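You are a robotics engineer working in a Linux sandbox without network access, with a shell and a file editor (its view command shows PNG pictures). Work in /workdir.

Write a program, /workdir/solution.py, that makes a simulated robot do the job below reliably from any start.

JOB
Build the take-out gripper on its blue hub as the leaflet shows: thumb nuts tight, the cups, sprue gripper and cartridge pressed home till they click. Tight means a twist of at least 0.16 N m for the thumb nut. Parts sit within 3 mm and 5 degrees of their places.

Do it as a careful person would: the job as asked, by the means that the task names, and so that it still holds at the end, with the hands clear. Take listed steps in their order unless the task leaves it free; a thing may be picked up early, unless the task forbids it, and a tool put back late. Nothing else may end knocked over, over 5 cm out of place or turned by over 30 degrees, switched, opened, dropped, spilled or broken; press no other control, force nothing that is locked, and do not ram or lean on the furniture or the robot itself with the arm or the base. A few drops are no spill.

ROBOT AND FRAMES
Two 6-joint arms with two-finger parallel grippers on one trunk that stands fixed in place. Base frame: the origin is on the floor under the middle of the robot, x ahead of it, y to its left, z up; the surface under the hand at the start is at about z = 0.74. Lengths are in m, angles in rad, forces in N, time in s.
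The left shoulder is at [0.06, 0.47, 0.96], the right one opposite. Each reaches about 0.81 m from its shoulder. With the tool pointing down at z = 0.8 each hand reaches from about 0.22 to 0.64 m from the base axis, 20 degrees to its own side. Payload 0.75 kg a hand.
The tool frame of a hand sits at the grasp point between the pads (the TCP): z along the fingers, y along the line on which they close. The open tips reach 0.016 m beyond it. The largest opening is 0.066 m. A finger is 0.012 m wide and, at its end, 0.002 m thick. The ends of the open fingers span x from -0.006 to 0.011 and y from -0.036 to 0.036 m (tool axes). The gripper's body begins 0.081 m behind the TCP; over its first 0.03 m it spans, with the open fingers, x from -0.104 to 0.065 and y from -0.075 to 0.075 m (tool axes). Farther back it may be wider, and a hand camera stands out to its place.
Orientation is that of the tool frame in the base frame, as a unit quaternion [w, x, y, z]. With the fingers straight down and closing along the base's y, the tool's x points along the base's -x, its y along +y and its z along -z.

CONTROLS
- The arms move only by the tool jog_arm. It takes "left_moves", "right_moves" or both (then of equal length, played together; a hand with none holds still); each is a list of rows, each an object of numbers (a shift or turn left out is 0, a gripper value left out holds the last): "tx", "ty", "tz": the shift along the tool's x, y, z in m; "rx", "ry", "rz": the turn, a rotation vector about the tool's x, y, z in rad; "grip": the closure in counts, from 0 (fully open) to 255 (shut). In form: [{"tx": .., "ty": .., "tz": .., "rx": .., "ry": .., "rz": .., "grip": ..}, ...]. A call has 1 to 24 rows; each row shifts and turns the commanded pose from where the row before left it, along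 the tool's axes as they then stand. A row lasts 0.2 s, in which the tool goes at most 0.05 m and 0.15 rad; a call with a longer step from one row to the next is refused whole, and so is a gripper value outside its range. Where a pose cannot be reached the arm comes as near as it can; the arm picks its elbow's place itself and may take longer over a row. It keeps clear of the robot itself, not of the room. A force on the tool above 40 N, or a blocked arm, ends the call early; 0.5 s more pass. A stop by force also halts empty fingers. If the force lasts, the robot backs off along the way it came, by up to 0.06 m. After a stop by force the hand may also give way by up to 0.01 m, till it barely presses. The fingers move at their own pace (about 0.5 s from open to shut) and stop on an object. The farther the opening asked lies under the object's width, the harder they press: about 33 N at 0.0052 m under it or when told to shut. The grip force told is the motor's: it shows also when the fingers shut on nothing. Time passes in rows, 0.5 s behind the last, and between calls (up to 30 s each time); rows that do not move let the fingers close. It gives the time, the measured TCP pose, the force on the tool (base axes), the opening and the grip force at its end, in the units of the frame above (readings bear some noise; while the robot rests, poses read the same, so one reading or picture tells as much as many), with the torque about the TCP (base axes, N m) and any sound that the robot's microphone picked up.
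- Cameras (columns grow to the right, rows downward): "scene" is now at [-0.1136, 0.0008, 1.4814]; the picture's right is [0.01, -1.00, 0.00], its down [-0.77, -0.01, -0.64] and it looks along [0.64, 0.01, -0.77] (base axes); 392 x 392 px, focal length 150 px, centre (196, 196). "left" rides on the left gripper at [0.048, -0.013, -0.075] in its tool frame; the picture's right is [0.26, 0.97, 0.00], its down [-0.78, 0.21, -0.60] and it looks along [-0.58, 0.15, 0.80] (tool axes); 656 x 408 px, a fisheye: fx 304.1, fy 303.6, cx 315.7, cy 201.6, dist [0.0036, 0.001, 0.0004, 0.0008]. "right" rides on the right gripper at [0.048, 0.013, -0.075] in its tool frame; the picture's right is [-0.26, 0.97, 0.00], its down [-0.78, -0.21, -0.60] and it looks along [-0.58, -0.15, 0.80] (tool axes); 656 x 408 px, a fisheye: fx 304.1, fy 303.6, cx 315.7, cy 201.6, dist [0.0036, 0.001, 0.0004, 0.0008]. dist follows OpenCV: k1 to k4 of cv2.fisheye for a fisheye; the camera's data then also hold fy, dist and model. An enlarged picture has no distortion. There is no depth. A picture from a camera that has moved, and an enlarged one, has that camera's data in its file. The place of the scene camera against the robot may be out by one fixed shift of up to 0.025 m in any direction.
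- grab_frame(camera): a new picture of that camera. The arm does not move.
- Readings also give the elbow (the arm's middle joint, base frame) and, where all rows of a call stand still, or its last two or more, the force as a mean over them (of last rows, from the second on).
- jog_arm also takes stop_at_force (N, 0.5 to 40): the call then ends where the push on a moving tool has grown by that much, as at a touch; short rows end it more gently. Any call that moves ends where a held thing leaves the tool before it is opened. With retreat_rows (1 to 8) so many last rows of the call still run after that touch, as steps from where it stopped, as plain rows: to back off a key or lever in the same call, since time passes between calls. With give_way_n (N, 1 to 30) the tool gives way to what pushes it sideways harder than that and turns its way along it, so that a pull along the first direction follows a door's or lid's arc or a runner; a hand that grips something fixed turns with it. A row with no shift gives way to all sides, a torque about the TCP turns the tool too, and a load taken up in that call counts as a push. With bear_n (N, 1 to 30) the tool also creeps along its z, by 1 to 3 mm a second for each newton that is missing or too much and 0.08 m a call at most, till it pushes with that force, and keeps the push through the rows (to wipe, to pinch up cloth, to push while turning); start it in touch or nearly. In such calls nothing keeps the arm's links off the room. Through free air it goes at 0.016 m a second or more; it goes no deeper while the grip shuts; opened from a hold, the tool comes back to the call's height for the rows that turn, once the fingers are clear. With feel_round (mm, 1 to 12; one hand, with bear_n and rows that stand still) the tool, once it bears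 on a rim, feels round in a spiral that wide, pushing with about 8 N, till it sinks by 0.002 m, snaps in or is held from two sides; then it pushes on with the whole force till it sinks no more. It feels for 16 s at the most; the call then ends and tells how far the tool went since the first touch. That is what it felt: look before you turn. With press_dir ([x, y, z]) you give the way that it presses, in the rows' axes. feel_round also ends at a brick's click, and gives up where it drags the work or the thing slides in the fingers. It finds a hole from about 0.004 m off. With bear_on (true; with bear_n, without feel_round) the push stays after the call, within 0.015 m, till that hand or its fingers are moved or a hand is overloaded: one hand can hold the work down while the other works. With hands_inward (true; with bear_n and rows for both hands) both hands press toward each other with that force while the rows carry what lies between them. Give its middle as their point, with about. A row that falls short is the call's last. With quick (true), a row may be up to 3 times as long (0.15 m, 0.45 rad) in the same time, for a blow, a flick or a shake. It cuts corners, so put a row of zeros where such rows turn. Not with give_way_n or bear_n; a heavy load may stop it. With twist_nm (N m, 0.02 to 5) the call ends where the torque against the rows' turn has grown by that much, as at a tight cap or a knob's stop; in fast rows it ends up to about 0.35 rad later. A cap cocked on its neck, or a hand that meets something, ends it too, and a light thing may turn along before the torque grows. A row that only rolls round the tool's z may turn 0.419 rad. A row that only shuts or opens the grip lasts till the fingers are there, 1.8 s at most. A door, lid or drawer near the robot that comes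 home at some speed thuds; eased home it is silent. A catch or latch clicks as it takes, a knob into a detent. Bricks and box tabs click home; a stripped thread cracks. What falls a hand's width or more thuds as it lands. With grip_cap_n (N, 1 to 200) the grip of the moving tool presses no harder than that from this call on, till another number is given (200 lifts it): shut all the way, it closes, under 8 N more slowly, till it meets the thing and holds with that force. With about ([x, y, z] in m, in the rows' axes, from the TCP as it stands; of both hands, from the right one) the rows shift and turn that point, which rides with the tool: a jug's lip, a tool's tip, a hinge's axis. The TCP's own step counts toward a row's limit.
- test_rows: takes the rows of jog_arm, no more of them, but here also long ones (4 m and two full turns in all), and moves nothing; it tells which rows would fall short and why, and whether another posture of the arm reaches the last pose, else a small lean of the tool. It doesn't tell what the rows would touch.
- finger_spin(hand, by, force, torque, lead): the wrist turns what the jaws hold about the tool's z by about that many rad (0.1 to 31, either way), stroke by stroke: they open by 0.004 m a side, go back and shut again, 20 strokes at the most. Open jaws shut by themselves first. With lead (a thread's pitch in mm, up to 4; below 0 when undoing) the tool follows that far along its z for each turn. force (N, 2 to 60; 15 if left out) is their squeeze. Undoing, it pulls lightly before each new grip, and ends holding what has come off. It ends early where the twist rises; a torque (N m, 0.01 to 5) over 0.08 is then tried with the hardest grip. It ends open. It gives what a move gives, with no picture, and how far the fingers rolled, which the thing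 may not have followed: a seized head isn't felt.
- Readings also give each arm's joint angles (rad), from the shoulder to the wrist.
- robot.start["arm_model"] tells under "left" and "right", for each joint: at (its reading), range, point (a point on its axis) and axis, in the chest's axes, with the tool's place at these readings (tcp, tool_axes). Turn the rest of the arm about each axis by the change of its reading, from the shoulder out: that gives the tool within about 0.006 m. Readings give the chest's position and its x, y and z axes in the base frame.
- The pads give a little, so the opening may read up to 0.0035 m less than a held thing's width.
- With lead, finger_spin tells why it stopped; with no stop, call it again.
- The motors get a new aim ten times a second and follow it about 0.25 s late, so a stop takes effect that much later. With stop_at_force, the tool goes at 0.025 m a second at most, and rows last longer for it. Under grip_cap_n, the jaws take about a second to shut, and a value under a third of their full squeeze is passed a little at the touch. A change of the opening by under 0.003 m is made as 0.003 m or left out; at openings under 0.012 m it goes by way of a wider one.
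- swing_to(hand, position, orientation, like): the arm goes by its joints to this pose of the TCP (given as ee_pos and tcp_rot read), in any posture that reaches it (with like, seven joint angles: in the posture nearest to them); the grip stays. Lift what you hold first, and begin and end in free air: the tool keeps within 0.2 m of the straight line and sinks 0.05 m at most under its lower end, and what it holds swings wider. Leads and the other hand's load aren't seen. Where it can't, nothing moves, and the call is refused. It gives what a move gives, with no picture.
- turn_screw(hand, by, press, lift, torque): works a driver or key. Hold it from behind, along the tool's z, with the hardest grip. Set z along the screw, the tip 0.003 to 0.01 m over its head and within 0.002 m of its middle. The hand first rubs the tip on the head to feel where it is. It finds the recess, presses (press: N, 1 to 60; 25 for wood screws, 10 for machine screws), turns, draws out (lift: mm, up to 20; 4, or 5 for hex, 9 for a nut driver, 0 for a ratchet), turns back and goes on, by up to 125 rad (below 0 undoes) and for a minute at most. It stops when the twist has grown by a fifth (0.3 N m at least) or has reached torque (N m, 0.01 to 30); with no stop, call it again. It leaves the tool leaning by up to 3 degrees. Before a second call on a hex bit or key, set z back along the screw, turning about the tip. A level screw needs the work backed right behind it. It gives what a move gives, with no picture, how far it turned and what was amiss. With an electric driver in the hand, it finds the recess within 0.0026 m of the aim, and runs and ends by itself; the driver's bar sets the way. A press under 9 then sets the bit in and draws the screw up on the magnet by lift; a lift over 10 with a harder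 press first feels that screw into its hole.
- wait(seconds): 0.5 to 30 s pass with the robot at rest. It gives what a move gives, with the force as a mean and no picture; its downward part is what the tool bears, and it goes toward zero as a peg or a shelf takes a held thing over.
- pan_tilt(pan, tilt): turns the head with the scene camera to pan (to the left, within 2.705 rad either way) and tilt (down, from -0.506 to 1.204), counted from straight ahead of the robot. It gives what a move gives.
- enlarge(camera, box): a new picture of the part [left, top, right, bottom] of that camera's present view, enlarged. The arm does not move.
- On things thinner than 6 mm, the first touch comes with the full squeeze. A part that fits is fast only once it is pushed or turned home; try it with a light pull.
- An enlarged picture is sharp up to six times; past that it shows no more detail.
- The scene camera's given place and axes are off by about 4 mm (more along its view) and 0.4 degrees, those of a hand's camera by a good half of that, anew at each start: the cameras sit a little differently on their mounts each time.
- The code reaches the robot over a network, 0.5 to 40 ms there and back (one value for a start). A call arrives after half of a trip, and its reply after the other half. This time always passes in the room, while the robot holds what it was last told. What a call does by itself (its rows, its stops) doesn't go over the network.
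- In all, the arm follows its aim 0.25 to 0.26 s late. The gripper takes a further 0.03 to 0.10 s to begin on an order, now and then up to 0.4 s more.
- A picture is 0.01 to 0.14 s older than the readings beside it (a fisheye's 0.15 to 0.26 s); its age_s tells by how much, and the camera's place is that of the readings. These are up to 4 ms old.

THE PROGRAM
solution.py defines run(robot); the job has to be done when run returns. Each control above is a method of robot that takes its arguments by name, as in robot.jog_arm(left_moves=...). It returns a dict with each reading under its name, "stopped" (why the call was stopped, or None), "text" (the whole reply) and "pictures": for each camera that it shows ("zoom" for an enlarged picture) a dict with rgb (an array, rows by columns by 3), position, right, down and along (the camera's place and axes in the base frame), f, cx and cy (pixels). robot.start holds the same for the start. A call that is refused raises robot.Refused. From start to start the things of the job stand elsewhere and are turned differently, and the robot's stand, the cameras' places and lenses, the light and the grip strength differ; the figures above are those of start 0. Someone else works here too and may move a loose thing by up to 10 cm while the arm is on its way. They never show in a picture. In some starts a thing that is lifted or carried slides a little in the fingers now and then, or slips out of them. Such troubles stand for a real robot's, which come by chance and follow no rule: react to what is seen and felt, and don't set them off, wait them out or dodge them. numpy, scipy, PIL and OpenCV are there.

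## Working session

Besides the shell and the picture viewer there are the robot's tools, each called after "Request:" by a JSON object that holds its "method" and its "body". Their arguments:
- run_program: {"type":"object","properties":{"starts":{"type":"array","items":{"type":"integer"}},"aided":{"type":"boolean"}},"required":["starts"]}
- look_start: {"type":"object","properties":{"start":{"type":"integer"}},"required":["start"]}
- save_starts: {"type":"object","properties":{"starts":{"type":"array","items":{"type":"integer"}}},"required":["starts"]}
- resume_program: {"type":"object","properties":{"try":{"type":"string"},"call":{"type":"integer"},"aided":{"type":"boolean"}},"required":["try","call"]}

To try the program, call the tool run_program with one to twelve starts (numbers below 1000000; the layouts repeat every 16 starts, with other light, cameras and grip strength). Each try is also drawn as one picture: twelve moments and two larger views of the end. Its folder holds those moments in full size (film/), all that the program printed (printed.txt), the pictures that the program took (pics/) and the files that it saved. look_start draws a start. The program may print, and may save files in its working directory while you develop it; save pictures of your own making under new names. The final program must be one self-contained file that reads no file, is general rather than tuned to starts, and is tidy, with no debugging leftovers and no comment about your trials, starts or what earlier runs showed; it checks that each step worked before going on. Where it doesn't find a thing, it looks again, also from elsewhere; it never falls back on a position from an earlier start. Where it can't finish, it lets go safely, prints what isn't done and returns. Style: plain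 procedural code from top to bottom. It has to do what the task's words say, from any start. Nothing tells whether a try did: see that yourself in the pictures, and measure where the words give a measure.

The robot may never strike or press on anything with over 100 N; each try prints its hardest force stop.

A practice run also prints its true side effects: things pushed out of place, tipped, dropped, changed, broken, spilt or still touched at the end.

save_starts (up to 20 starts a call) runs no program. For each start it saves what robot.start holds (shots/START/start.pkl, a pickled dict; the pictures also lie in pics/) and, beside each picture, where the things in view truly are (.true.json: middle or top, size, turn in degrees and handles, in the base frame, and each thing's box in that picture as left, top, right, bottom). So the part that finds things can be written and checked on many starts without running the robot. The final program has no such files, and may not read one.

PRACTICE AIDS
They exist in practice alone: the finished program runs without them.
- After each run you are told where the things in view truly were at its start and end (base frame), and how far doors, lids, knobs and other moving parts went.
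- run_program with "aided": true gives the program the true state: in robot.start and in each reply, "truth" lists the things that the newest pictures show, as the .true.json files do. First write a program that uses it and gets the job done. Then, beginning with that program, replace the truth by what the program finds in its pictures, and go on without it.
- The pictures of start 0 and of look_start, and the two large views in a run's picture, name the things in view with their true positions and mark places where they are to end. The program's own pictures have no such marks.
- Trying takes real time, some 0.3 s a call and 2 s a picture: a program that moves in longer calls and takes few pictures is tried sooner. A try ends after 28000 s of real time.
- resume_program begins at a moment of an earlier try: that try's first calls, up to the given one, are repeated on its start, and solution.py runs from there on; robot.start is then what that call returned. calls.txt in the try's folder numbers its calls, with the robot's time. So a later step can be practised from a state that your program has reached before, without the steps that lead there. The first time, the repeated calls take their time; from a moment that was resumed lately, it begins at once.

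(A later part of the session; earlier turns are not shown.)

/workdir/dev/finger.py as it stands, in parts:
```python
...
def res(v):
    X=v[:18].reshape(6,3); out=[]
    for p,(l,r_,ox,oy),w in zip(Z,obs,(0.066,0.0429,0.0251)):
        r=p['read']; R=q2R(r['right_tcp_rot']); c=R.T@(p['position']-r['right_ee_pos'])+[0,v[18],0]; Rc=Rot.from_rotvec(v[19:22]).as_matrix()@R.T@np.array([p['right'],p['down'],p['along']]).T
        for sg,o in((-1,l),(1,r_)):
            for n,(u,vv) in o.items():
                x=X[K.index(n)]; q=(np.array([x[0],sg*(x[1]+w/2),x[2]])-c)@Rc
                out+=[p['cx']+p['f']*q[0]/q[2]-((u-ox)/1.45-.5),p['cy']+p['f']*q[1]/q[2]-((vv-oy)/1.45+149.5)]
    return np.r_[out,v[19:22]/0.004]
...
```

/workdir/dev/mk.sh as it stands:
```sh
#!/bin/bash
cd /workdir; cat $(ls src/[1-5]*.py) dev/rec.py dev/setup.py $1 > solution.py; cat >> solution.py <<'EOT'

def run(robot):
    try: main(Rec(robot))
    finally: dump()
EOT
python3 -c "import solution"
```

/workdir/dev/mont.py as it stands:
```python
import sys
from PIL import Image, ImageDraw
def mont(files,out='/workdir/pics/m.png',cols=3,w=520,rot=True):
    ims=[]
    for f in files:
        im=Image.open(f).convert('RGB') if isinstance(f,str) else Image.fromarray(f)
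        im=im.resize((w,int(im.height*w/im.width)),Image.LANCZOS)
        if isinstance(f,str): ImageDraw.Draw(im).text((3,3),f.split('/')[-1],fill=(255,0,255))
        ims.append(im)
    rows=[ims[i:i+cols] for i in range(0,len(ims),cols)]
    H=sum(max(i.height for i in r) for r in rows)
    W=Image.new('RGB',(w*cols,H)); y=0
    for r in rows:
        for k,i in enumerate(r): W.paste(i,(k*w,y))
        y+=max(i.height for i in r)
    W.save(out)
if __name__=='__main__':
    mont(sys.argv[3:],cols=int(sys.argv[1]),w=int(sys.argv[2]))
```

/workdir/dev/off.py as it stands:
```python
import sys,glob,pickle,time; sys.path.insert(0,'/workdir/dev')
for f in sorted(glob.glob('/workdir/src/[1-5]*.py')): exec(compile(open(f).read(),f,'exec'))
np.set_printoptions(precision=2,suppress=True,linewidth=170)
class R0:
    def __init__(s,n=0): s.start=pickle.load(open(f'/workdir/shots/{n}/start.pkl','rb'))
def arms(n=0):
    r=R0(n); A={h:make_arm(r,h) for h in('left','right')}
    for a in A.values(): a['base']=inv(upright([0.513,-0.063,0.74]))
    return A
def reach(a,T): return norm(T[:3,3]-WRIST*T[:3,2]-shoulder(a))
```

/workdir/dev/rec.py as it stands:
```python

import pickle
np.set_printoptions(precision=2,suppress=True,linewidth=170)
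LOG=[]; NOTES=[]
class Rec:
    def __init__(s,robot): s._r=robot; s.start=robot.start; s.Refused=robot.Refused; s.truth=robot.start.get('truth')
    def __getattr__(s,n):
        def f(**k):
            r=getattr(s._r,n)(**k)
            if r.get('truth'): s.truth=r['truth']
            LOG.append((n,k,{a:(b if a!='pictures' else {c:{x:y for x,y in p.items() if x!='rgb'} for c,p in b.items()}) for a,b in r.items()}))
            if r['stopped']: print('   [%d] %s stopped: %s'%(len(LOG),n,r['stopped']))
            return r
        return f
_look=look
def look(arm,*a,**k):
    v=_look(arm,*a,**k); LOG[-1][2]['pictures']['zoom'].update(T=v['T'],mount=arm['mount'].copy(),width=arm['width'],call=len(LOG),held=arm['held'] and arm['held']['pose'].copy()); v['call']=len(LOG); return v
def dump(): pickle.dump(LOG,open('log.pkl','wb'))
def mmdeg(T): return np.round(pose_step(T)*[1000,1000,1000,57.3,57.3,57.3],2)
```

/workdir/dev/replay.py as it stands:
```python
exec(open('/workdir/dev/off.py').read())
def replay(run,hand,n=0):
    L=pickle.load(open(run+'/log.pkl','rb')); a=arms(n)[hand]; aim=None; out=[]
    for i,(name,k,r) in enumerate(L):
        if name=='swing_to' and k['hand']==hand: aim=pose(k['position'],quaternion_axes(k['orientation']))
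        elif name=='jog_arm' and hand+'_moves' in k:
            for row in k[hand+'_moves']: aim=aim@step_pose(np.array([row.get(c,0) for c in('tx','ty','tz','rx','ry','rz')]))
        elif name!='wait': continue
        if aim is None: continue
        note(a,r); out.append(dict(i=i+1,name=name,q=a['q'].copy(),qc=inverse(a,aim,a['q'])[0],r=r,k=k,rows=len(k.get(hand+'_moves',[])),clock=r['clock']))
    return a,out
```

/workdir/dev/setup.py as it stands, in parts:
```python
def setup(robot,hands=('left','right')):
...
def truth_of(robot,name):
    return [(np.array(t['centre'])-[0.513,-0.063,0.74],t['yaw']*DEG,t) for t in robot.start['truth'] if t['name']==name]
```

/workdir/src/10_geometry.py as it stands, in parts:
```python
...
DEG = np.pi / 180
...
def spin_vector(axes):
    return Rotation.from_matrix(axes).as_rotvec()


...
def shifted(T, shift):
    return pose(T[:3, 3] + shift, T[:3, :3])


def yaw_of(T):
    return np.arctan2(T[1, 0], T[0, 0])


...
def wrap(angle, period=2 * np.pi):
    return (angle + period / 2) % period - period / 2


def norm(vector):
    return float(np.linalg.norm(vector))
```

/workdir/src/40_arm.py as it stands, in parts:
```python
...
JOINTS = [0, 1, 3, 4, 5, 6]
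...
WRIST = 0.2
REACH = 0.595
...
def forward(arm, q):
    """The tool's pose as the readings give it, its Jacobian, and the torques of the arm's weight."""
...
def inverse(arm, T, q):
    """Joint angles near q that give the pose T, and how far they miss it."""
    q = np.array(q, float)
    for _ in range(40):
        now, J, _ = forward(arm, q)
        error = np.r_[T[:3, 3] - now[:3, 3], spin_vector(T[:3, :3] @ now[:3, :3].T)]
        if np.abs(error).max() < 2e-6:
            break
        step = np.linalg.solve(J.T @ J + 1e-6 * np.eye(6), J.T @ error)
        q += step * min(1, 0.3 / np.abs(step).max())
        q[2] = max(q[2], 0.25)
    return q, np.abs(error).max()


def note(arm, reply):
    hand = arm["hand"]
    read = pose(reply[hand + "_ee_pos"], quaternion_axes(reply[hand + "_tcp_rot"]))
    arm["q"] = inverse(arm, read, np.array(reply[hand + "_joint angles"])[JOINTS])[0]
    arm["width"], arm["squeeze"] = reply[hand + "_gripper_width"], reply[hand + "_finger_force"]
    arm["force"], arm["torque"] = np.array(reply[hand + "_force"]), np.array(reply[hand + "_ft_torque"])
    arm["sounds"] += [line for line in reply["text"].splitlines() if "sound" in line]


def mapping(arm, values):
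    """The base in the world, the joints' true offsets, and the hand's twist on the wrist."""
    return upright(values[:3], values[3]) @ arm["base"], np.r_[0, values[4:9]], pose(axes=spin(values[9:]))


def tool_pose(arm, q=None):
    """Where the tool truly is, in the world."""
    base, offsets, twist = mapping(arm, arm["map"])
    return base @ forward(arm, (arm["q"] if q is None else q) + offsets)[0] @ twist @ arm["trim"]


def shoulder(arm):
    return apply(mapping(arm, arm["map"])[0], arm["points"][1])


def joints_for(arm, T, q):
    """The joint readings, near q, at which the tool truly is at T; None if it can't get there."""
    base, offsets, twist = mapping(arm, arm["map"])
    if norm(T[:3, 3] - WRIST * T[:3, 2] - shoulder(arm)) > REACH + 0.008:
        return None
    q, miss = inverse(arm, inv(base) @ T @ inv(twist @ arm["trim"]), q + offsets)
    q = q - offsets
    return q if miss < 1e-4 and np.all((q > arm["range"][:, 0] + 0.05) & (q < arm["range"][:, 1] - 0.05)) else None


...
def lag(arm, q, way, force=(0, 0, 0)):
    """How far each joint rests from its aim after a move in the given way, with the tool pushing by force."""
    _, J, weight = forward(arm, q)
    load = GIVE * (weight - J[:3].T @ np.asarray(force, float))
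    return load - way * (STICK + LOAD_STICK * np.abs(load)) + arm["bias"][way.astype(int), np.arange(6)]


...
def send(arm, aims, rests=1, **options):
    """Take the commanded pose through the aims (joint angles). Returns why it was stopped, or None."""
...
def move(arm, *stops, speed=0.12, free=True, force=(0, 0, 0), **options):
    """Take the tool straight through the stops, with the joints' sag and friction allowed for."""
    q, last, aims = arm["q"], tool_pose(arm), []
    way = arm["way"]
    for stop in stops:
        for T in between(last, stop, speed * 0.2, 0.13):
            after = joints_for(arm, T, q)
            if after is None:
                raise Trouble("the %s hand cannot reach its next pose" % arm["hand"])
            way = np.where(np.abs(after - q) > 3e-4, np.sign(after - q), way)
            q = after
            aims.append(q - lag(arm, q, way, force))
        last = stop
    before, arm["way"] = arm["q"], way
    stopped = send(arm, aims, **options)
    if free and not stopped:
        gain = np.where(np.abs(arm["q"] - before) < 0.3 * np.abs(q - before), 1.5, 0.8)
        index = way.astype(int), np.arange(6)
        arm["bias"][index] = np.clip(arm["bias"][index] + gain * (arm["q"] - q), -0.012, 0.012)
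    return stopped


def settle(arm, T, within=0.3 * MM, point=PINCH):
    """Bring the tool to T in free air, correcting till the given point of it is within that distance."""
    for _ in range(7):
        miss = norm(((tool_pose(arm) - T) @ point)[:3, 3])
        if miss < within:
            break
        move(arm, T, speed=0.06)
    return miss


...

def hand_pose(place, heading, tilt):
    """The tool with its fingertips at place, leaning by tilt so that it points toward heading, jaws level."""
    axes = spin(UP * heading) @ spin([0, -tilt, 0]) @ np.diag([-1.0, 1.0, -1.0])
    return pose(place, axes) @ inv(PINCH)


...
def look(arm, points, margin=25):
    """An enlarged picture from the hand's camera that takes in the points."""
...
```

```bash
cd /workdir; cat > /tmp/t.py <<'EOF'
exec(open('/workdir/dev/replay.py').read())
a,out=replay('runs/009_start0','right')
np.set_printoptions(precision=1)
p=None
for o in out[1:4]+out[24:36]+out[48:]:
    o['j']=np.array(o['r']['right_joint angles'])[JOINTS]
    if p: print(o['i'],o['rows'],'dqc',(o['qc']-p['qc'])*1000,'dq',(o['j']-p['j'])*1000,'lag',(o['j']-o['qc'])*1000,o['r']['right_force'],o['r']['right_ee_pos'])
    p=o
EOF
python3 /tmp/t.py
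```

```text
3 1 dqc [-0. -0.  0.  0. -0. -0.] dq [0. 0. 0. 0. 0. 0.] lag [ 1.1  8.1  6.4 -5.  -3.1  5.7] [0.4, 0.7, 2.2] [0.5545, -0.0659, 0.9242]
4 1 dqc [-0. -0.  0.  0. -0. -0.] dq [0. 0. 0. 0. 0. 0.] lag [ 1.1  8.1  6.4 -5.  -3.1  5.7] [0.1, 0.5, 1.5] [0.5545, -0.0659, 0.9239]
25 1 dqc [ 0.   0.3 -0.2 -0.  -0.1  0. ] dq [0. 4. 5. 2. 0. 0.] lag [ 1.1 11.8 11.6 -3.  -3.   5.7] [-0.5, 0.8, 1.3] [0.5536, -0.0666, 0.9195]
26 1 dqc [-0.  -0.3  0.2  0.   0.1 -0. ] dq [ 0.  2.  4.  0. -5.  0.] lag [ 1.1 14.1 15.4 -3.  -8.1  5.7] [2.6, 2.7, 1.7] [0.5537, -0.0667, 0.9185]
27 1 dqc [ 0.   2.6 -1.9 -0.  -0.8  0. ] dq [0. 0. 2. 0. 0. 0.] lag [ 1.1 11.4 19.2 -3.  -7.3  5.7] [-1.1, -0.5, 0.9] [0.5537, -0.0667, 0.9182]
28 1 dqc [-0.  -2.6  1.9  0.   0.8 -0. ] dq [0. 0. 0. 0. 0. 0.] lag [ 1.1 14.1 17.4 -3.  -8.1  5.7] [2.5, 2.2, 0.3] [0.5537, -0.0667, 0.9181]
29 1 dqc [ 0.   2.6 -1.9 -0.  -0.8  0. ] dq [ 0.  0.  1.  0. -2.  0.] lag [ 1.1 11.4 20.2 -3.  -9.3  5.7] [2.9, 2.3, 0.8] [0.5536, -0.0667, 0.9173]
30 1 dqc [-0.  -2.6  1.9  0.   0.8 -0. ] dq [0. 0. 0. 0. 0. 0.] lag [  1.1  14.1  18.4  -3.  -10.1   5.7] [1.9, 0.8, 0.1] [0.5534, -0.0669, 0.9171]
31 1 dqc [ 0.   2.6 -1.9 -0.  -0.8  0. ] dq [0. 0. 0. 0. 2. 0.] lag [ 1.1 11.4 20.2 -3.  -7.3  5.7] [-3.2, -2.4, 0.4] [0.5531, -0.0671, 0.9169]
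32 1 dqc [-0.  -2.6  1.9  0.   0.8 -0. ] dq [0. 0. 0. 0. 0. 0.] lag [ 1.1 14.1 18.4 -3.  -8.1  5.7] [-1.5, -1.4, -0.5] [0.553, -0.0672, 0.917]
33 1 dqc [ 0.   2.6 -1.9 -0.  -0.8  0. ] dq [0. 0. 0. 0. 0. 0.] lag [ 1.1 11.4 20.2 -3.  -7.3  5.7] [0.1, 0.7, 0.6] [0.5531, -0.0671, 0.9171]
34 1 dqc [-0.  -2.6  1.9  0.   0.8 -0. ] dq [0. 0. 0. 0. 0. 0.] lag [ 1.1 14.1 18.4 -3.  -8.1  5.7] [2.4, 1.9, 0.5] [0.5531, -0.0671, 0.917]
35 2 dqc [ 0. -0.  0. -0. -0.  0.] dq [ 0.  0.  0.  0.  0. -2.] lag [ 1.1 14.1 18.4 -3.  -8.1  3.7] [-1.4, -1.5, 0.2] [0.5531, -0.0672, 0.9169]
36 2 dqc [0. 0. 0. 0. 0. 0.] dq [0. 0. 0. 0. 0. 0.] lag [ 1.1 14.1 18.4 -3.  -8.1  3.7] [-1.4, -1.1, -0.5] [0.5531, -0.0672, 0.9169]
49 8 dqc [-0. -0.  0.  0. -0. -0.] dq [-2.  1.  2.  0.  0.  0.] lag [-0.9 15.1 20.4 -3.  -8.1  3.7] [-0.2, 0.6, 0.0] [0.5529, -0.0673, 0.915]
50 8 dqc [ 0.  0. -0. -0.  0.  0.] dq [ 0.  0.  0.  0. -2.  0.] lag [ -0.9  15.1  20.4  -3.  -10.1   3.7] [0.8, 1.1, 0.3] [0.553, -0.0673, 0.915]
51 1 dqc [  0.1  26.9 -19.9  -0.   -7.1   0.1] dq [ 0. 16. -7.  0. -3.  0.] lag [-1.   4.1 33.2 -3.  -6.   3.6] [-5.8, -4.5, -0.5] [0.5544, -0.0664, 0.9081]
52 1 dqc [ -0.1 -26.9  19.9   0.    7.1  -0.1] dq [0. 2. 2. 0. 2. 0.] lag [ -0.9  33.1  15.3  -3.  -11.1   3.7] [6.0, 5.5, 0.6] [0.5537, -0.0669, 0.9066]
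53 1 dqc [  0.1  26.9 -19.9  -0.   -7.1   0.1] dq [ 0.  0. -7.  0.  0.  0.] lag [-1.   6.1 28.2 -3.  -4.   3.6] [-6.2, -4.8, -1.2] [0.5549, -0.0659, 0.9087]
54 1 dqc [ -0.1 -26.9  19.9   0.    7.1  -0.1] dq [0. 2. 0. 0. 3. 0.] lag [-0.9 35.1  8.4 -3.  -8.1  3.7] [5.3, 4.5, -0.7] [0.5544, -0.0665, 0.9078]
55 1 dqc [  0.1  26.9 -19.9  -0.   -7.1   0.1] dq [ 0.  3. -5.  0. -3.  0.] lag [-1.  11.1 23.2 -3.  -4.   3.6] [-5.3, -5.0, -0.1] [0.5555, -0.0657, 0.908]
56 1 dqc [ -0.1 -26.9  19.9   0.    7.1  -0.1] dq [0. 2. 8. 0. 1. 0.] lag [ -0.9  40.1  11.4  -3.  -10.1   3.7] [6.6, 6.4, 0.5] [0.5537, -0.0668, 0.9035]
57 1 dqc [  0.1  26.9 -19.9  -0.   -7.1   0.1] dq [ 0. -2. -3.  0. -5.  0.] lag [-1.  11.1 28.2 -3.  -8.   3.6] [-5.5, -3.5, -0.5] [0.555, -0.0659, 0.9054]
58 1 dqc [ -0.1 -26.9  19.9   0.    7.1  -0.1] dq [0. 0. 2. 0. 5. 0.] lag [ -0.9  38.1  10.3  -3.  -10.1   3.7] [6.9, 5.0, -0.7] [0.5542, -0.0665, 0.9046]
59 10 dqc [  0.1  26.9 -19.9  -0.   -7.1   0.1] dq [ 0.  0. -2.  0. -3.  0.] lag [-1.  11.1 28.2 -3.  -6.   3.6] [-5.9, -4.3, 0.4] [0.5552, -0.0658, 0.9062]
60 10 dqc [ -0.1 -26.9  19.9   0.    7.1  -0.1] dq [ 2. -2.  7.  0.  3.  0.] lag [  1.1  36.1  15.3  -3.  -10.1   3.7] [4.9, 4.2, 0.4] [0.5529, -0.0674, 0.904]
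61 10 dqc [  0.1  26.9 -19.9  -0.   -7.1   0.1] dq [-2. -1. -2.  0. -7.  0.] lag [ -1.    8.1  33.2  -3.  -10.    3.6] [-4.7, -4.2, 0.0] [0.5545, -0.0662, 0.9059]
62 10 dqc [ -0.1 -26.9  19.9   0.    7.1  -0.1] dq [ 2.  0. -2.  0.  9.  0.] lag [ 1.1 35.1 11.3 -3.  -8.1  3.7] [5.7, 5.3, 0.1] [0.5535, -0.0669, 0.9057]
63 10 dqc [  0.1  26.9 -19.9  -0.   -7.1   0.1] dq [-2.  0.  0.  0. -5.  0.] lag [-1.   8.1 31.2 -3.  -6.   3.6] [-5.7, -4.8, -1.1] [0.5543, -0.0662, 0.9067]
64 10 dqc [ -0.1 -26.9  19.9   0.    7.1  -0.1] dq [2. 0. 6. 0. 0. 0.] lag [  1.1  35.1  17.3  -3.  -13.1   3.7] [6.8, 5.8, -0.8] [0.5533, -0.0671, 0.9043]
65 10 dqc [  0.1  26.9 -19.9  -0.   -7.1   0.1] dq [-2. -2. -4.  0. -4. -1.] lag [ -1.    6.1  33.2  -3.  -10.    2.6] [-5.0, -4.3, -0.5] [0.5545, -0.0661, 0.9064]
66 10 dqc [ -0.1 -26.9  19.9   0.    7.1  -0.1] dq [ 2.  0.  4.  0. 11.  0.] lag [ 1.1 33.1 17.3 -3.  -6.1  2.7] [2.1, 1.9, -0.2] [0.5526, -0.0675, 0.9049]
67 10 dqc [  0.1  26.9 -19.9  -0.   -7.1   0.1] dq [-2.  0. -4.  0. -9.  0.] lag [-1.   6.1 33.2 -3.  -8.   2.6] [-6.1, -5.3, -1.1] [0.5544, -0.0661, 0.9072]
68 10 dqc [ -0.1 -26.9  19.9   0.    7.1  -0.1] dq [2. 0. 4. 0. 7. 0.] lag [ 1.1 33.1 17.3 -3.  -8.1  2.7] [6.5, 5.7, -0.1] [0.5528, -0.0674, 0.905]
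69 10 dqc [  0.1  26.9 -19.9  -0.   -7.1   0.1] dq [-2.  0. -6.  0. -7.  0.] lag [-1.   6.1 31.2 -3.  -8.   2.6] [-4.6, -3.6, -0.9] [0.5547, -0.066, 0.9081]
70 10 dqc [ -0.1 -26.9  19.9   0.    7.1  -0.1] dq [2. 0. 2. 0. 7. 0.] lag [ 1.1 33.1 13.3 -3.  -8.1  2.7] [4.1, 2.4, -0.6] [0.5533, -0.0671, 0.9067]
71 10 dqc [  0.1  26.9 -19.9  -0.   -7.1   0.1] dq [-2.  0. -2.  0. -7.  0.] lag [-1.   6.1 31.2 -3.  -8.   2.6] [-4.9, -4.1, -0.3] [0.5547, -0.066, 0.9081]
72 10 dqc [ -0.1 -26.9  19.9   0.    7.1  -0.1] dq [0. 0. 0. 0. 5. 0.] lag [ -0.9  33.1  11.4  -3.  -10.1   2.7] [5.3, 4.8, -0.3] [0.5538, -0.0667, 0.9073]
73 10 dqc [  0.1  26.9 -19.9  -0.   -7.1   0.1] dq [ 0.  2. -5.  2. -5.  0.] lag [-1.   8.1 26.2 -1.  -8.   2.6] [-6.2, -4.5, -0.9] [0.5554, -0.0655, 0.9083]
74 10 dqc [ -0.1 -26.9  19.9   0.    7.1  -0.1] dq [0. 0. 4. 0. 7. 0.] lag [-0.9 35.1 10.3 -1.  -8.1  2.7] [6.5, 5.9, -0.5] [0.5538, -0.0666, 0.9063]
75 0 dqc [ 1.6  2.8  3.4 -4.4  0.   5.6] dq [ 0.  0.  0. -4.  7.  0.] lag [-2.4 32.2  7.  -0.6 -1.1 -2.9] [4.9, 4.2, 0.2] [0.553, -0.0679, 0.9055]
76 0 dqc [-0.   3.   3.   0.   3.1 -0. ] dq [ 0.  0.  5. -1.  2.  0.] lag [-2.4 29.2  9.  -1.6 -2.2 -2.9] [4.8, 3.8, -0.3] [0.5524, -0.0688, 0.9041]
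77 0 dqc [0.  3.  3.  0.  3.1 0. ] dq [0. 0. 3. 0. 9. 0.] lag [-2.4 26.2  9.  -1.6  3.8 -2.9] [-1.7, -0.8, -0.8] [0.5504, -0.0704, 0.9021]
78 0 dqc [-0.   3.   3.   0.   3.1 -0. ] dq [ 0.  0.  6.  0. -2.  0.] lag [-2.4 23.2 12.  -1.6 -1.3 -2.9] [0.4, 0.0, -0.9] [0.5493, -0.0711, 0.9001]
79 0 dqc [-0.   3.   3.   0.   3.1 -0. ] dq [ 0.  0.  5.  0. -4.  0.] lag [-2.4 20.2 14.  -1.6 -8.3 -2.9] [2.3, 1.6, 0.0] [0.5491, -0.0713, 0.8984]
80 0 dqc [-0.   3.   3.   0.   3.1 -0. ] dq [0. 0. 0. 0. 6. 0.] lag [-2.4 17.2 11.  -1.6 -5.4 -2.9] [2.8, 2.5, 0.1] [0.5485, -0.0721, 0.8979]
81 0 dqc [0.  3.  3.  0.  3.1 0. ] dq [ 0.  0.  3.  0. 12.  0.] lag [-2.4 14.2 10.9 -1.6  3.6 -2.9] [-1.4, -1.9, -0.1] [0.5462, -0.0737, 0.896]
82 0 dqc [-0.   3.   3.   0.   3.1 -0. ] dq [ 0.  0.  6.  0. -5.  0.] lag [-2.4 11.2 13.9 -1.6 -4.5 -2.9] [1.0, 1.9, 0.6] [0.546, -0.074, 0.8938]
83 0 dqc [34.   6.  -8.1 35.6  6.1 36. ] dq [35.  5. -2. 33. 12. 36.] lag [-1.4 10.2 20.1 -4.2  1.4 -2.9] [-3.0, -3.7, 0.0] [0.5268, -0.0546, 0.8913]
84 0 dqc [ -6.1 -30.4  14.2  -7.9   1.4 -11.7] dq [ 0. -2.  0.  0.  2. -2.] lag [ 4.6 38.6  5.9  3.7  2.   6.8] [5.4, 4.7, -0.5] [0.5267, -0.0548, 0.8916]
85 0 dqc [ 0.   0.  -0.   7.9  0.   0. ] dq [ 0.  0.  0. -2.  0. -1.] lag [ 4.6 38.6  5.9 -6.2  2.   5.8] [4.6, 5.2, -0.9] [0.5265, -0.0549, 0.8921]
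86 0 dqc [  0.   30.4 -14.2  -0.    0.    0. ] dq [ 0.  0.  3.  4. -2. -2.] lag [ 4.6  8.2 23.1 -2.2 -0.   3.8] [-4.9, -4.5, -0.7] [0.5263, -0.0549, 0.8917]
```

```bash
cd /workdir
python3 - <<'EOF'
import re
s=open('/workdir/src/40_arm.py').read()
s=s.replace('''    arm["q"] = inverse(arm, read, np.array(reply[hand + "_joint angles"])[JOINTS])[0]
''','''    q = np.array(reply[hand + "_joint angles"])[JOINTS]
    T, J, _ = forward(arm, q)
    weights = np.array([6.0, 6.0, 6.0, 1.0, 1.0, 1.0])
    error = weights * np.r_[read[:3, 3] - T[:3, 3], spin_vector(read[:3, :3] @ T[:3, :3].T)]
    J = weights[:, None] * J
    arm["q"] = q + np.linalg.solve(J.T @ J + np.eye(6), J.T @ error)
''')
s=s.replace('''        gain = np.where(np.abs(arm["q"] - before) < 0.3 * np.abs(q - before), 1.5, 0.8)
''','''        gain = 0.35
''')
open('/workdir/src/40_arm.py','w').write(s)
EOF
cat > dev/e3.py <<'EOF'
def main(robot):
    A=setup(robot)
    for h,name,k,size in (('right','sprue gripper',0,(0.02,0.02,0.04)),('right','vacuum cartridge',0,(0.015,0.015,0.03)),('right','suction cup',0,(0.02,0.02,0.02)),('left','thumb nut',0,(0.015,0.015,0.01)),('left','cup rail',0,(0.02,0.07,0.035))):
        a=A[h]; c,yaw,t=truth_of(robot,name)[k]; s=shoulder(a); rad=np.arctan2(*(c-s)[1::-1])
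        pts=np.array([c+np.array(size)*[i,j,l] for i in(-1,1) for j in(-1,1) for l in(-1,1)])
        for dh,tilt,d in ((0,0,0.03),(0,20,0.03),(0,45,0.05),(-45,20,0.035),(-45,45,0.06),(45,20,0.035),(45,45,0.06),(-90,15,0.04),(90,15,0.04)):
            T=hand_pose(c+[0,0,size[2]],rad+dh*DEG,tilt*DEG); T=shifted(T,-d*T[:3,2])
            T=shifted(T,[0,0,max(0,0.085+0.0004*tilt-T[2,3])])
            try: move(a,shifted(tool_pose(a),[0,0,0.02]),shifted(T,[0,0,0.02]),T,speed=0.2,rests=3)
            except Trouble as e: print(name,dh,tilt,e); continue
            v=look(a,pts,12); LOG[-1][2]['pictures']['zoom']['tag']=(name,c,yaw); print(name,dh,tilt,len(LOG))
        move(a,shifted(tool_pose(a),[0,0,0.04]),a['home'],speed=0.2)
EOF
bash dev/mk.sh dev/e3.py
```

```text
(no output)
```

Request:
{"method": "run_program", "body": {"starts": [0], "aided": true}}

```text
start 0: the program crashed; ended at 50 s after 36 calls; force stops 0; side effects: none; picture: runs/010_start0/film.png
truly, at the start (base frame, m): cup rail middle [0.547, 0.144, 0.771], turned -85.0 degrees; cup rail middle [0.592, 0.13, 0.771], turned -87.0 degrees; thumb nut middle [0.424, 0.143, 0.747], turned -73.0 degrees; suction cup middle [0.513, -0.211, 0.763], turned -86.0 degrees; suction cup middle [0.518, -0.275, 0.763], turned -86.0 degrees; thumb nut middle [0.487, 0.082, 0.747], turned -64.0 degrees; suction cup middle [0.577, -0.207, 0.763], turned -86.0 degrees; suction cup middle [0.581, -0.271, 0.763], turned -86.0 degrees; sprue gripper middle [0.375, -0.142, 0.78], turned -89.0 degrees; vacuum cartridge middle [0.376, -0.21, 0.771], turned -89.0 degrees; parts block middle [0.376, -0.176, 0.749], turned -89.0 degrees; peg board middle [0.547, -0.241, 0.748], turned -86.0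 degrees
truly, at the end (base frame, m): cup rail middle [0.547, 0.144, 0.771], turned -85.0 degrees; cup rail middle [0.592, 0.13, 0.771], turned -87.0 degrees; thumb nut middle [0.424, 0.143, 0.747], turned -73.0 degrees; suction cup middle [0.513, -0.211, 0.763], turned -86.0 degrees; suction cup middle [0.518, -0.275, 0.763], turned -86.0 degrees; thumb nut middle [0.487, 0.082, 0.747], turned -64.0 degrees; suction cup middle [0.577, -0.207, 0.763], turned -86.0 degrees; suction cup middle [0.581, -0.271, 0.763], turned -86.0 degrees; sprue gripper middle [0.375, -0.142, 0.78], turned -89.0 degrees; vacuum cartridge middle [0.376, -0.21, 0.771], turned -89.0 degrees; parts block middle [0.376, -0.176, 0.749], turned -89.0 degrees; peg board middle [0.547, -0.241, 0.748], turned -86.0 degrees; scrap tray middle [0.525, 0.44, 0.755], turned -90.0 degrees; filter block middle [0.485, 0.565, 0.749], turned -90.0 degrees; gripper leaflet middle [0.738, 0.037, 0.873], turned -92.0 degrees
left mount ok True [ 43.78 -13.35 -71.99]
right mount ok True [ 47.32  12.8  -78.18]
left 0.89 [ 2.98 -1.65 -0.8   0.73 -0.56  0.18] [ 0.01  0.    0.01  0.   -0.   -0.  ]
left 0.91 [-0.16 -0.64  0.67 -0.09 -0.02  0.04] [ 0.12 -0.09  0.19 -0.   -0.02  0.01]
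left 0.93 [-0.18  0.57 -0.45 -0.06  0.12  0.09] [-0.25  0.32 -0.16  0.05  0.09  0.03]
left 0.92 [ 0.26 -0.04 -0.25 -0.08 -0.01  0.14] [ 0.08 -0.   -0.12 -0.06 -0.01  0.08]
[ -2.75   4.89  -0.17   5.4   -0.23   0.95  12.17 -13.84 -12.     0.56   1.23   0.19]
right 0.88 [ 2.17 -0.62 -1.34 -1.86  1.29 -0.38] [-0.   -0.01 -0.   -0.01  0.   -0.  ]
right 0.97 [-1.32  1.24  0.17  0.14  0.23 -0.  ] [-0.28  0.04 -0.11 -0.03  0.05  0.01]
right 0.96 [ 0.79  0.47  0.16  0.2  -0.19 -0.03] [ 0.29  0.25  0.27  0.06 -0.11  0.01]
right 0.94 [ 0.45  0.6   0.28 -0.13 -0.03  0.08] [ 0.25  0.4   0.18 -0.09 -0.02  0.07]
[  6.09  -3.69   0.54  -5.77  -2.48   1.52  30.57  21.77 -22.95  -3.59   3.2   -0.35]
sprue gripper 0 0 24
sprue gripper 0 20 26
sprue gripper 0 45 28
sprue gripper -45 20 30
sprue gripper -45 45 32
sprue gripper 45 20 the right hand cannot reach its next pose
sprue gripper 45 45 34
sprue gripper -90 15 36
sprue gripper 90 15 the right hand cannot reach its next pose
Traceback (most recent call last):
  File "solution.py", line 644, in run
    try: main(Rec(robot))
         ~~~~^^^^^^^^^^^^
  File "solution.py", line 641, in main
    move(a,shifted(tool_pose(a),[0,0,0.04]),a['home'],speed=0.2)
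    ~~~~^^^^^^^^^^^^^^^^^^^^^^^^^^^^^^^^^^^^^^^^^^^^^^^^^^^^^^^^
  File "solution.py", line 507, in move
    raise Trouble("the %s hand cannot reach its next pose" % arm["hand"])
<run_path>.Trouble: the right hand cannot reach its next pose
```

```bash
cd /workdir; R=$(ls -d runs/* | tail -1); cat $R/printed.txt; python3 dev/mont.py 6 300 $(ls $R/pics/*zoom.png | tail -n +11)
```

```text
left mount ok True [ 43.78 -13.35 -71.99]
right mount ok True [ 47.32  12.8  -78.18]
left 0.89 [ 2.98 -1.65 -0.8   0.73 -0.56  0.18] [ 0.01  0.    0.01  0.   -0.   -0.  ]
left 0.91 [-0.16 -0.64  0.67 -0.09 -0.02  0.04] [ 0.12 -0.09  0.19 -0.   -0.02  0.01]
left 0.93 [-0.18  0.57 -0.45 -0.06  0.12  0.09] [-0.25  0.32 -0.16  0.05  0.09  0.03]
left 0.92 [ 0.26 -0.04 -0.25 -0.08 -0.01  0.14] [ 0.08 -0.   -0.12 -0.06 -0.01  0.08]
[ -2.75   4.89  -0.17   5.4   -0.23   0.95  12.17 -13.84 -12.     0.56   1.23   0.19]
right 0.88 [ 2.17 -0.62 -1.34 -1.86  1.29 -0.38] [-0.   -0.01 -0.   -0.01  0.   -0.  ]
right 0.97 [-1.32  1.24  0.17  0.14  0.23 -0.  ] [-0.28  0.04 -0.11 -0.03  0.05  0.01]
right 0.96 [ 0.79  0.47  0.16  0.2  -0.19 -0.03] [ 0.29  0.25  0.27  0.06 -0.11  0.01]
right 0.94 [ 0.45  0.6   0.28 -0.13 -0.03  0.08] [ 0.25  0.4   0.18 -0.09 -0.02  0.07]
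[  6.09  -3.69   0.54  -5.77  -2.48   1.52  30.57  21.77 -22.95  -3.59   3.2   -0.35]
sprue gripper 0 0 24
sprue gripper 0 20 26
sprue gripper 0 45 28
sprue gripper -45 20 30
sprue gripper -45 45 32
sprue gripper 45 20 the right hand cannot reach its next pose
sprue gripper 45 45 34
sprue gripper -90 15 36
sprue gripper 90 15 the right hand cannot reach its next pose
Traceback (most recent call last):
  File "solution.py", line 644, in run
    try: main(Rec(robot))
         ~~~~^^^^^^^^^^^^
  File "solution.py", line 641, in main
    move(a,shifted(tool_pose(a),[0,0,0.04]),a['home'],speed=0.2)
    ~~~~^^^^^^^^^^^^^^^^^^^^^^^^^^^^^^^^^^^^^^^^^^^^^^^^^^^^^^^^
  File "solution.py", line 507, in move
    raise Trouble("the %s hand cannot reach its next pose" % arm["hand"])
<run_path>.Trouble: the right hand cannot reach its next pose
```

View /workdir/pics/m.png

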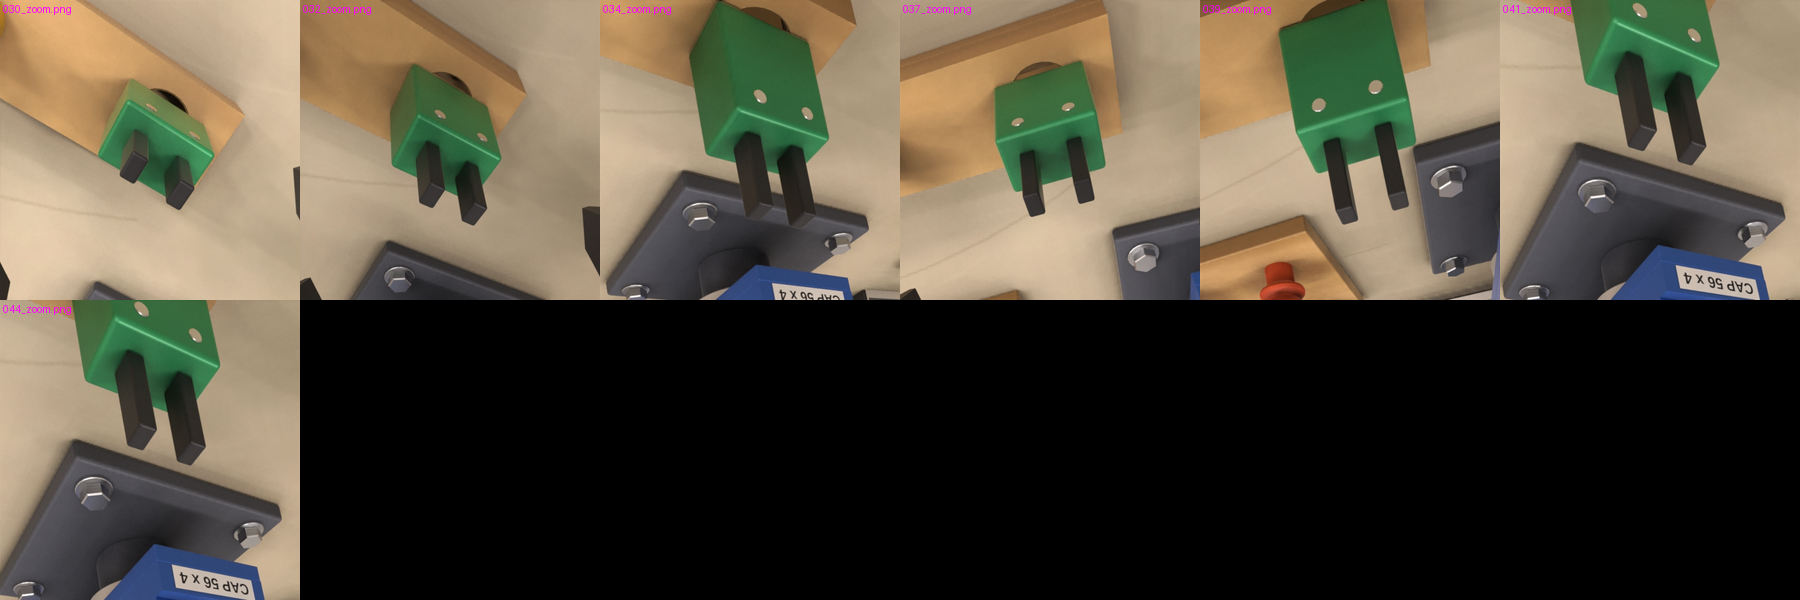

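```bash
cd /workdir; python3 - <<'EOF'
s=open('/workdir/src/40_arm.py').read()
s=s.replace('''        q[2] = max(q[2], 0.25)
''','''        q[[2, 4]] = np.maximum(q[[2, 4]], [0.25, 0.15])
''')
s=s.replace('for _ in range(40):\n        now','for _ in range(25):\n        now')
s=s.replace('''def joints_for(arm, T, q):
    """The joint readings, near q, at which the tool truly is at T; None if it can't get there."""
    base, offsets, twist = mapping(arm, arm["map"])
    if norm(T[:3, 3] - WRIST * T[:3, 2] - shoulder(arm)) > REACH + 0.008:
        return None
''','''def joints_for(arm, T, q=None):
    """The joint readings, near q, at which the tool truly is at T; None if it can't get there."""
    base, offsets, twist = mapping(arm, arm["map"])
    to_wrist = T[:3, 3] - WRIST * T[:3, 2] - shoulder(arm)
    if norm(to_wrist) > REACH + 0.008:
        return None
    if q is None:
        bearing = np.arctan2(to_wrist[1], to_wrist[0])
        q = np.array([bearing - yaw_of(base), 0.5, 1.3, 0, 1.2, wrap(bearing - heading_of(T))])
''')
s=s.replace('''def settle(arm''','''def glide(arm, q, **options):
    """Take the joints evenly to q."""
    arm["way"] = np.sign(q - arm["q"])
    count = int(np.max(np.abs(q - arm["q"]) / [0.07, 0.07, 0.1, 0.12, 0.12, 0.13])) + 1
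    path = np.linspace(arm["q"], q, count + 1)[1:]
    return send(arm, [p - lag(arm, p, arm["way"]) for p in path], **options)


def settle(arm''')
s=s.replace('''def hand_pose(''','''def heading_of(tool):
    return np.arctan2(-tool[0, 1], tool[1, 1])


def hand_pose(''')
open('/workdir/src/40_arm.py','w').write(s)
s=open('/workdir/dev/e3.py').read()
s=s.replace('''            try: move(a,shifted(tool_pose(a),[0,0,0.02]),shifted(T,[0,0,0.02]),T,speed=0.2,rests=3)
            except Trouble as e: print(name,dh,tilt,e); continue
''','''            q=joints_for(a,shifted(T,[0,0,0.03]))
            if q is None or joints_for(a,T) is None: print(name,dh,tilt,'no'); continue
            move(a,shifted(tool_pose(a),[0,0,0.03])); glide(a,q); move(a,T,rests=3)
''').replace("move(a,shifted(tool_pose(a),[0,0,0.04]),a['home'],speed=0.2)","move(a,shifted(tool_pose(a),[0,0,0.03])); glide(a,joints_for(a,a['home']))").replace('look(a,pts,12)','look(a,pts,8)')
open('/workdir/dev/e3.py','w').write(s)
EOF
bash dev/mk.sh dev/e3.py
```

```text
(no output)
```

Request:
{"method": "run_program", "body": {"starts": [0], "aided": true}}

```text
start 0: the program ran to its end; ended at 289 s after 186 calls; force stops 0; side effects: none; picture: runs/011_start0/film.png
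truly, at the start (base frame, m): cup rail middle [0.547, 0.144, 0.771], turned -85.0 degrees; cup rail middle [0.592, 0.13, 0.771], turned -87.0 degrees; thumb nut middle [0.424, 0.143, 0.747], turned -73.0 degrees; suction cup middle [0.513, -0.211, 0.763], turned -86.0 degrees; suction cup middle [0.518, -0.275, 0.763], turned -86.0 degrees; thumb nut middle [0.487, 0.082, 0.747], turned -64.0 degrees; suction cup middle [0.577, -0.207, 0.763], turned -86.0 degrees; suction cup middle [0.581, -0.271, 0.763], turned -86.0 degrees; sprue gripper middle [0.375, -0.142, 0.78], turned -89.0 degrees; vacuum cartridge middle [0.376, -0.21, 0.771], turned -89.0 degrees; parts block middle [0.376, -0.176, 0.749], turned -89.0 degrees; peg board middle [0.547, -0.241, 0.748], turned -86.0 degrees
truly, at the end (base frame, m): cup rail middle [0.547, 0.144, 0.771], turned -85.0 degrees; cup rail middle [0.592, 0.13, 0.771], turned -87.0 degrees; thumb nut middle [0.424, 0.143, 0.747], turned -73.0 degrees; suction cup middle [0.513, -0.211, 0.763], turned -86.0 degrees; suction cup middle [0.518, -0.275, 0.763], turned -86.0 degrees; thumb nut middle [0.487, 0.082, 0.747], turned -64.0 degrees; suction cup middle [0.577, -0.207, 0.763], turned -86.0 degrees; suction cup middle [0.581, -0.271, 0.763], turned -86.0 degrees; sprue gripper middle [0.375, -0.142, 0.78], turned -89.0 degrees; vacuum cartridge middle [0.376, -0.21, 0.771], turned -89.0 degrees; parts block middle [0.376, -0.176, 0.749], turned -89.0 degrees; scrap tray middle [0.525, 0.44, 0.755], turned -90.0 degrees; peg board middle [0.547, -0.241, 0.748], turned -86.0 degrees; filter block middle [0.485, 0.565, 0.749], turned -90.0 degrees
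left mount ok True [ 43.77 -13.35 -71.99]
right mount ok True [ 47.32  12.8  -78.18]
left 0.91 [ 2.87 -1.98 -0.86  0.68 -0.59  0.21] [ 0.01  0.    0.    0.   -0.   -0.  ]
left 0.91 [-0.13 -0.28  0.73 -0.03  0.04  0.01] [ 0.05 -0.02  0.22  0.02 -0.    0.01]
left 0.93 [ 0.43  0.5  -0.63 -0.11  0.09  0.01] [-0.06  0.26 -0.17  0.06  0.06  0.02]
left 0.91 [-0.23  0.17 -0.04 -0.09 -0.06 -0.02] [-0.09  0.1  -0.06 -0.05 -0.04 -0.01]
[ -3.07   5.04  -0.22   4.37   0.8   -1.06  12.28 -13.61 -10.81   0.13   1.51   0.17]
right 0.88 [ 2.19 -0.57 -1.32 -1.85  1.27 -0.37] [-0.   -0.01 -0.   -0.01  0.   -0.  ]
right 0.96 [-1.23  1.08  0.22  0.17  0.27  0.07] [-0.25  0.04 -0.11 -0.02  0.05  0.02]
right 0.95 [ 1.08  0.61  0.29  0.11 -0.12 -0.07] [ 0.41  0.24  0.31  0.03 -0.11 -0.01]
right 0.95 [ 0.53  0.62  0.11 -0.12 -0.01 -0.02] [ 0.25  0.37  0.1  -0.08 -0.01  0.  ]
[  5.93  -3.75  -0.17  -6.17  -3.11   0.45  30.29  23.18 -23.19  -3.84   3.63  -0.36]
sprue gripper 0 0 26
sprue gripper 0 20 30
sprue gripper 0 45 no
sprue gripper -45 20 34
sprue gripper -45 45 38
sprue gripper 45 20 43
sprue gripper 45 45 47
sprue gripper -90 15 52
sprue gripper 90 15 57
vacuum cartridge 0 0 63
vacuum cartridge 0 20 67
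vacuum cartridge 0 45 no
vacuum cartridge -45 20 71
vacuum cartridge -45 45 75
vacuum cartridge 45 20 80
vacuum cartridge 45 45 84
vacuum cartridge -90 15 89
vacuum cartridge 90 15 94
suction cup 0 0 100
suction cup 0 20 104
suction cup 0 45 no
suction cup -45 20 108
suction cup -45 45 112
suction cup 45 20 117
suction cup 45 45 121
suction cup -90 15 126
suction cup 90 15 131
thumb nut 0 0 137
thumb nut 0 20 141
thumb nut 0 45 no
thumb nut -45 20 145
thumb nut -45 45 149
thumb nut 45 20 154
thumb nut 45 45 158
thumb nut -90 15 no
thumb nut 90 15 162
cup rail 0 0 no
cup rail 0 20 168
cup rail 0 45 no
cup rail -45 20 172
cup rail -45 45 176
cup rail 45 20 180
cup rail 45 45 184
cup rail -90 15 no
cup rail 90 15 no
```

```bash
cd /workdir; R=$(ls -d runs/* | tail -1); python3 dev/mont.py 7 260 $(ls $R/pics/*zoom.png | tail -n +11)
```

```text
(no output)
```

View /workdir/pics/m.png

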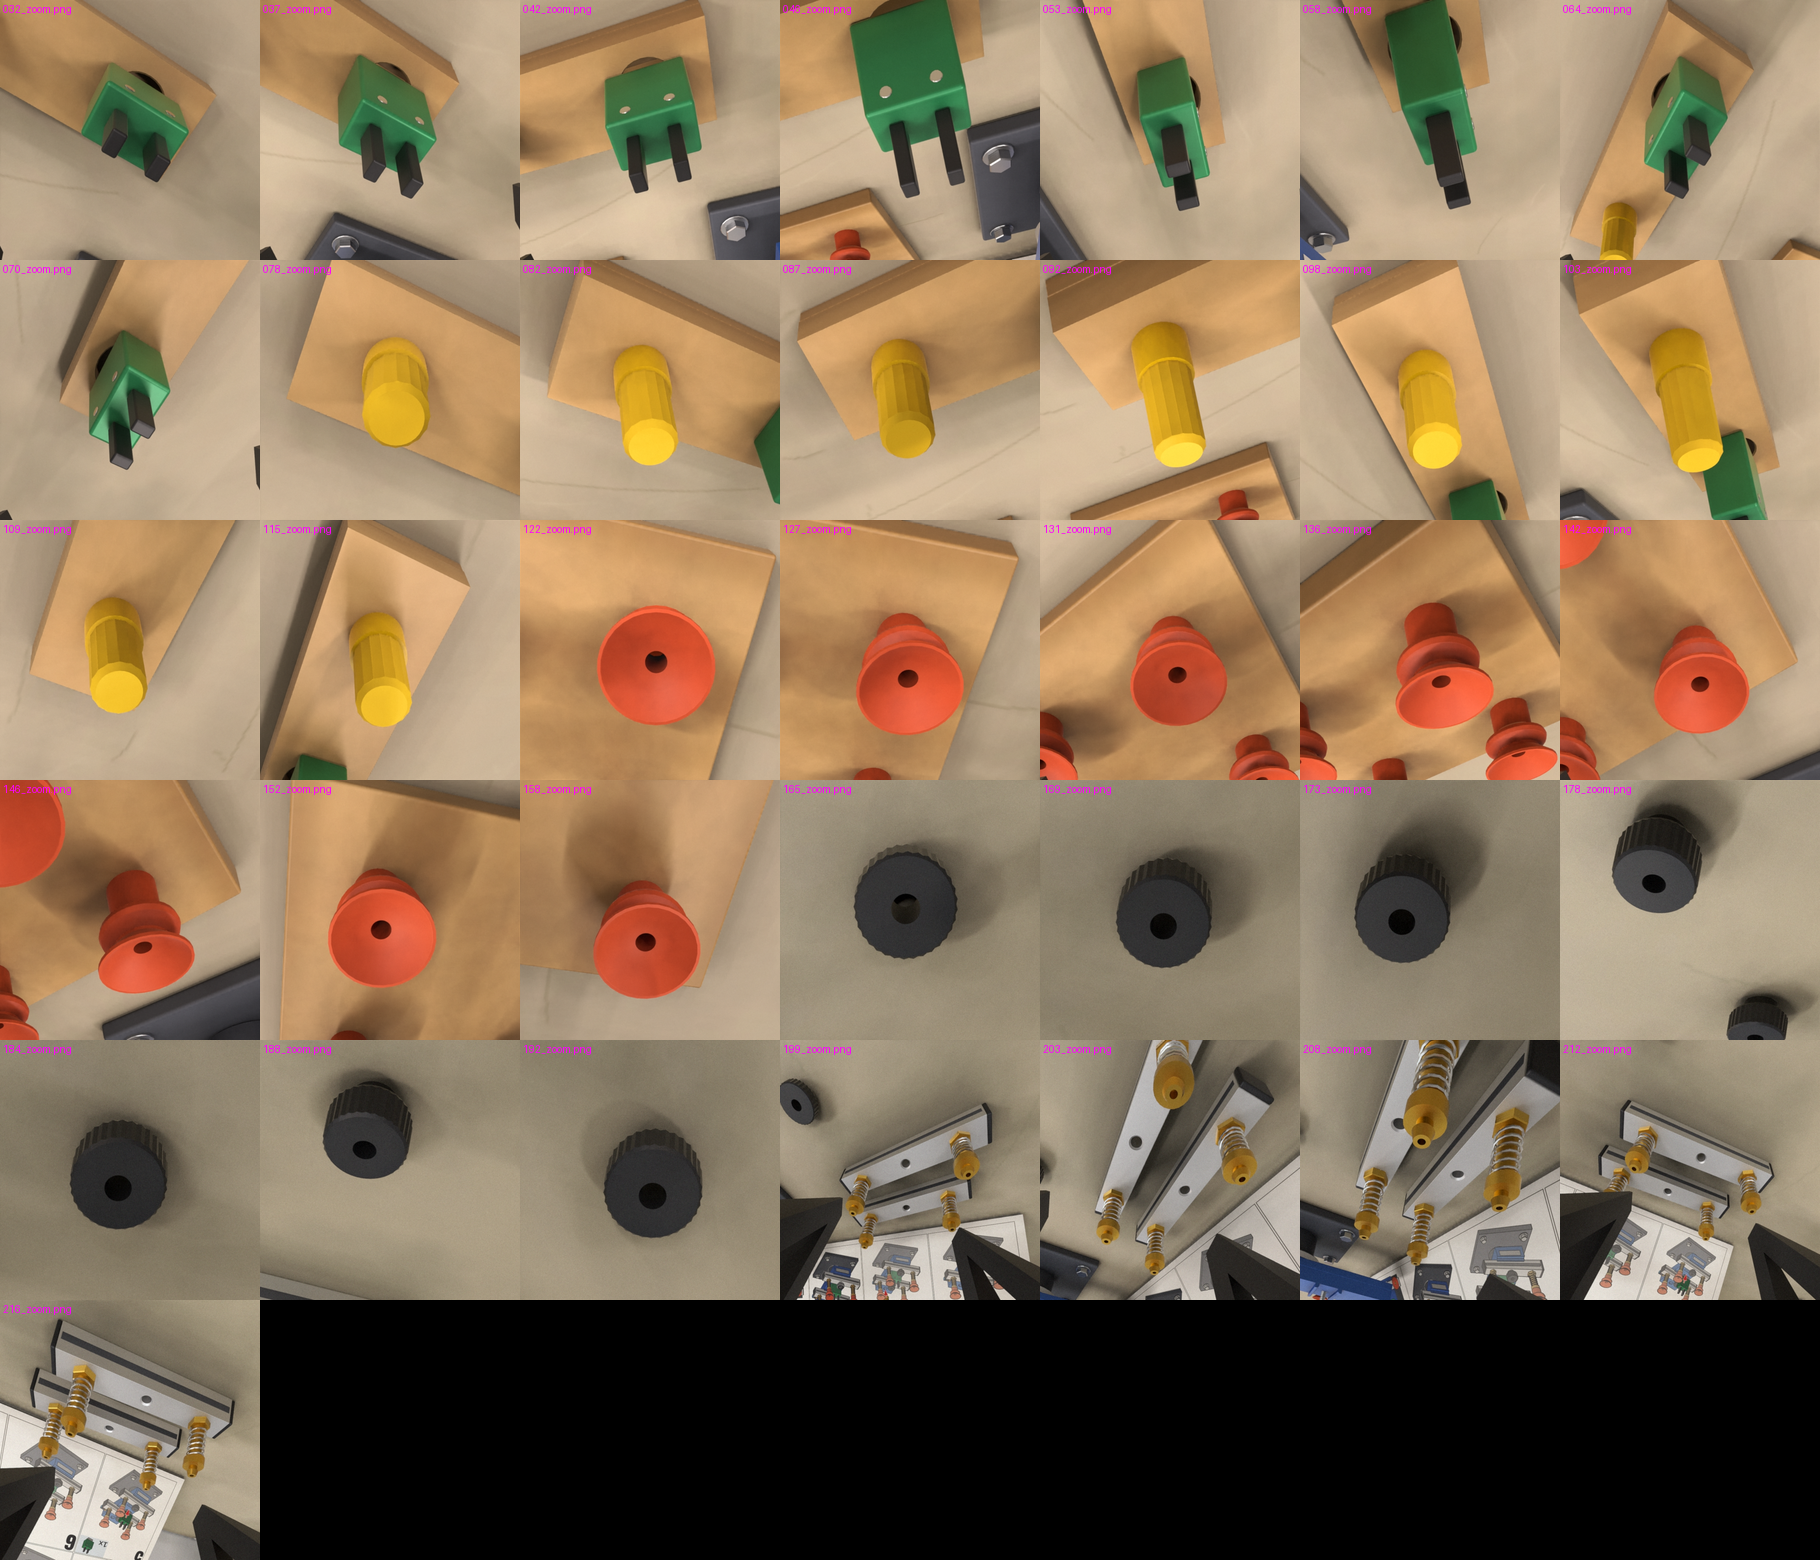

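```bash
cd /workdir; R=runs/011_start0/pics; python3 dev/mont.py 3 620 $R/136_zoom.png $R/178_zoom.png $R/216_zoom.png $R/208_zoom.png $R/092_zoom.png $R/046_zoom.png
```

```text
(no output)
```

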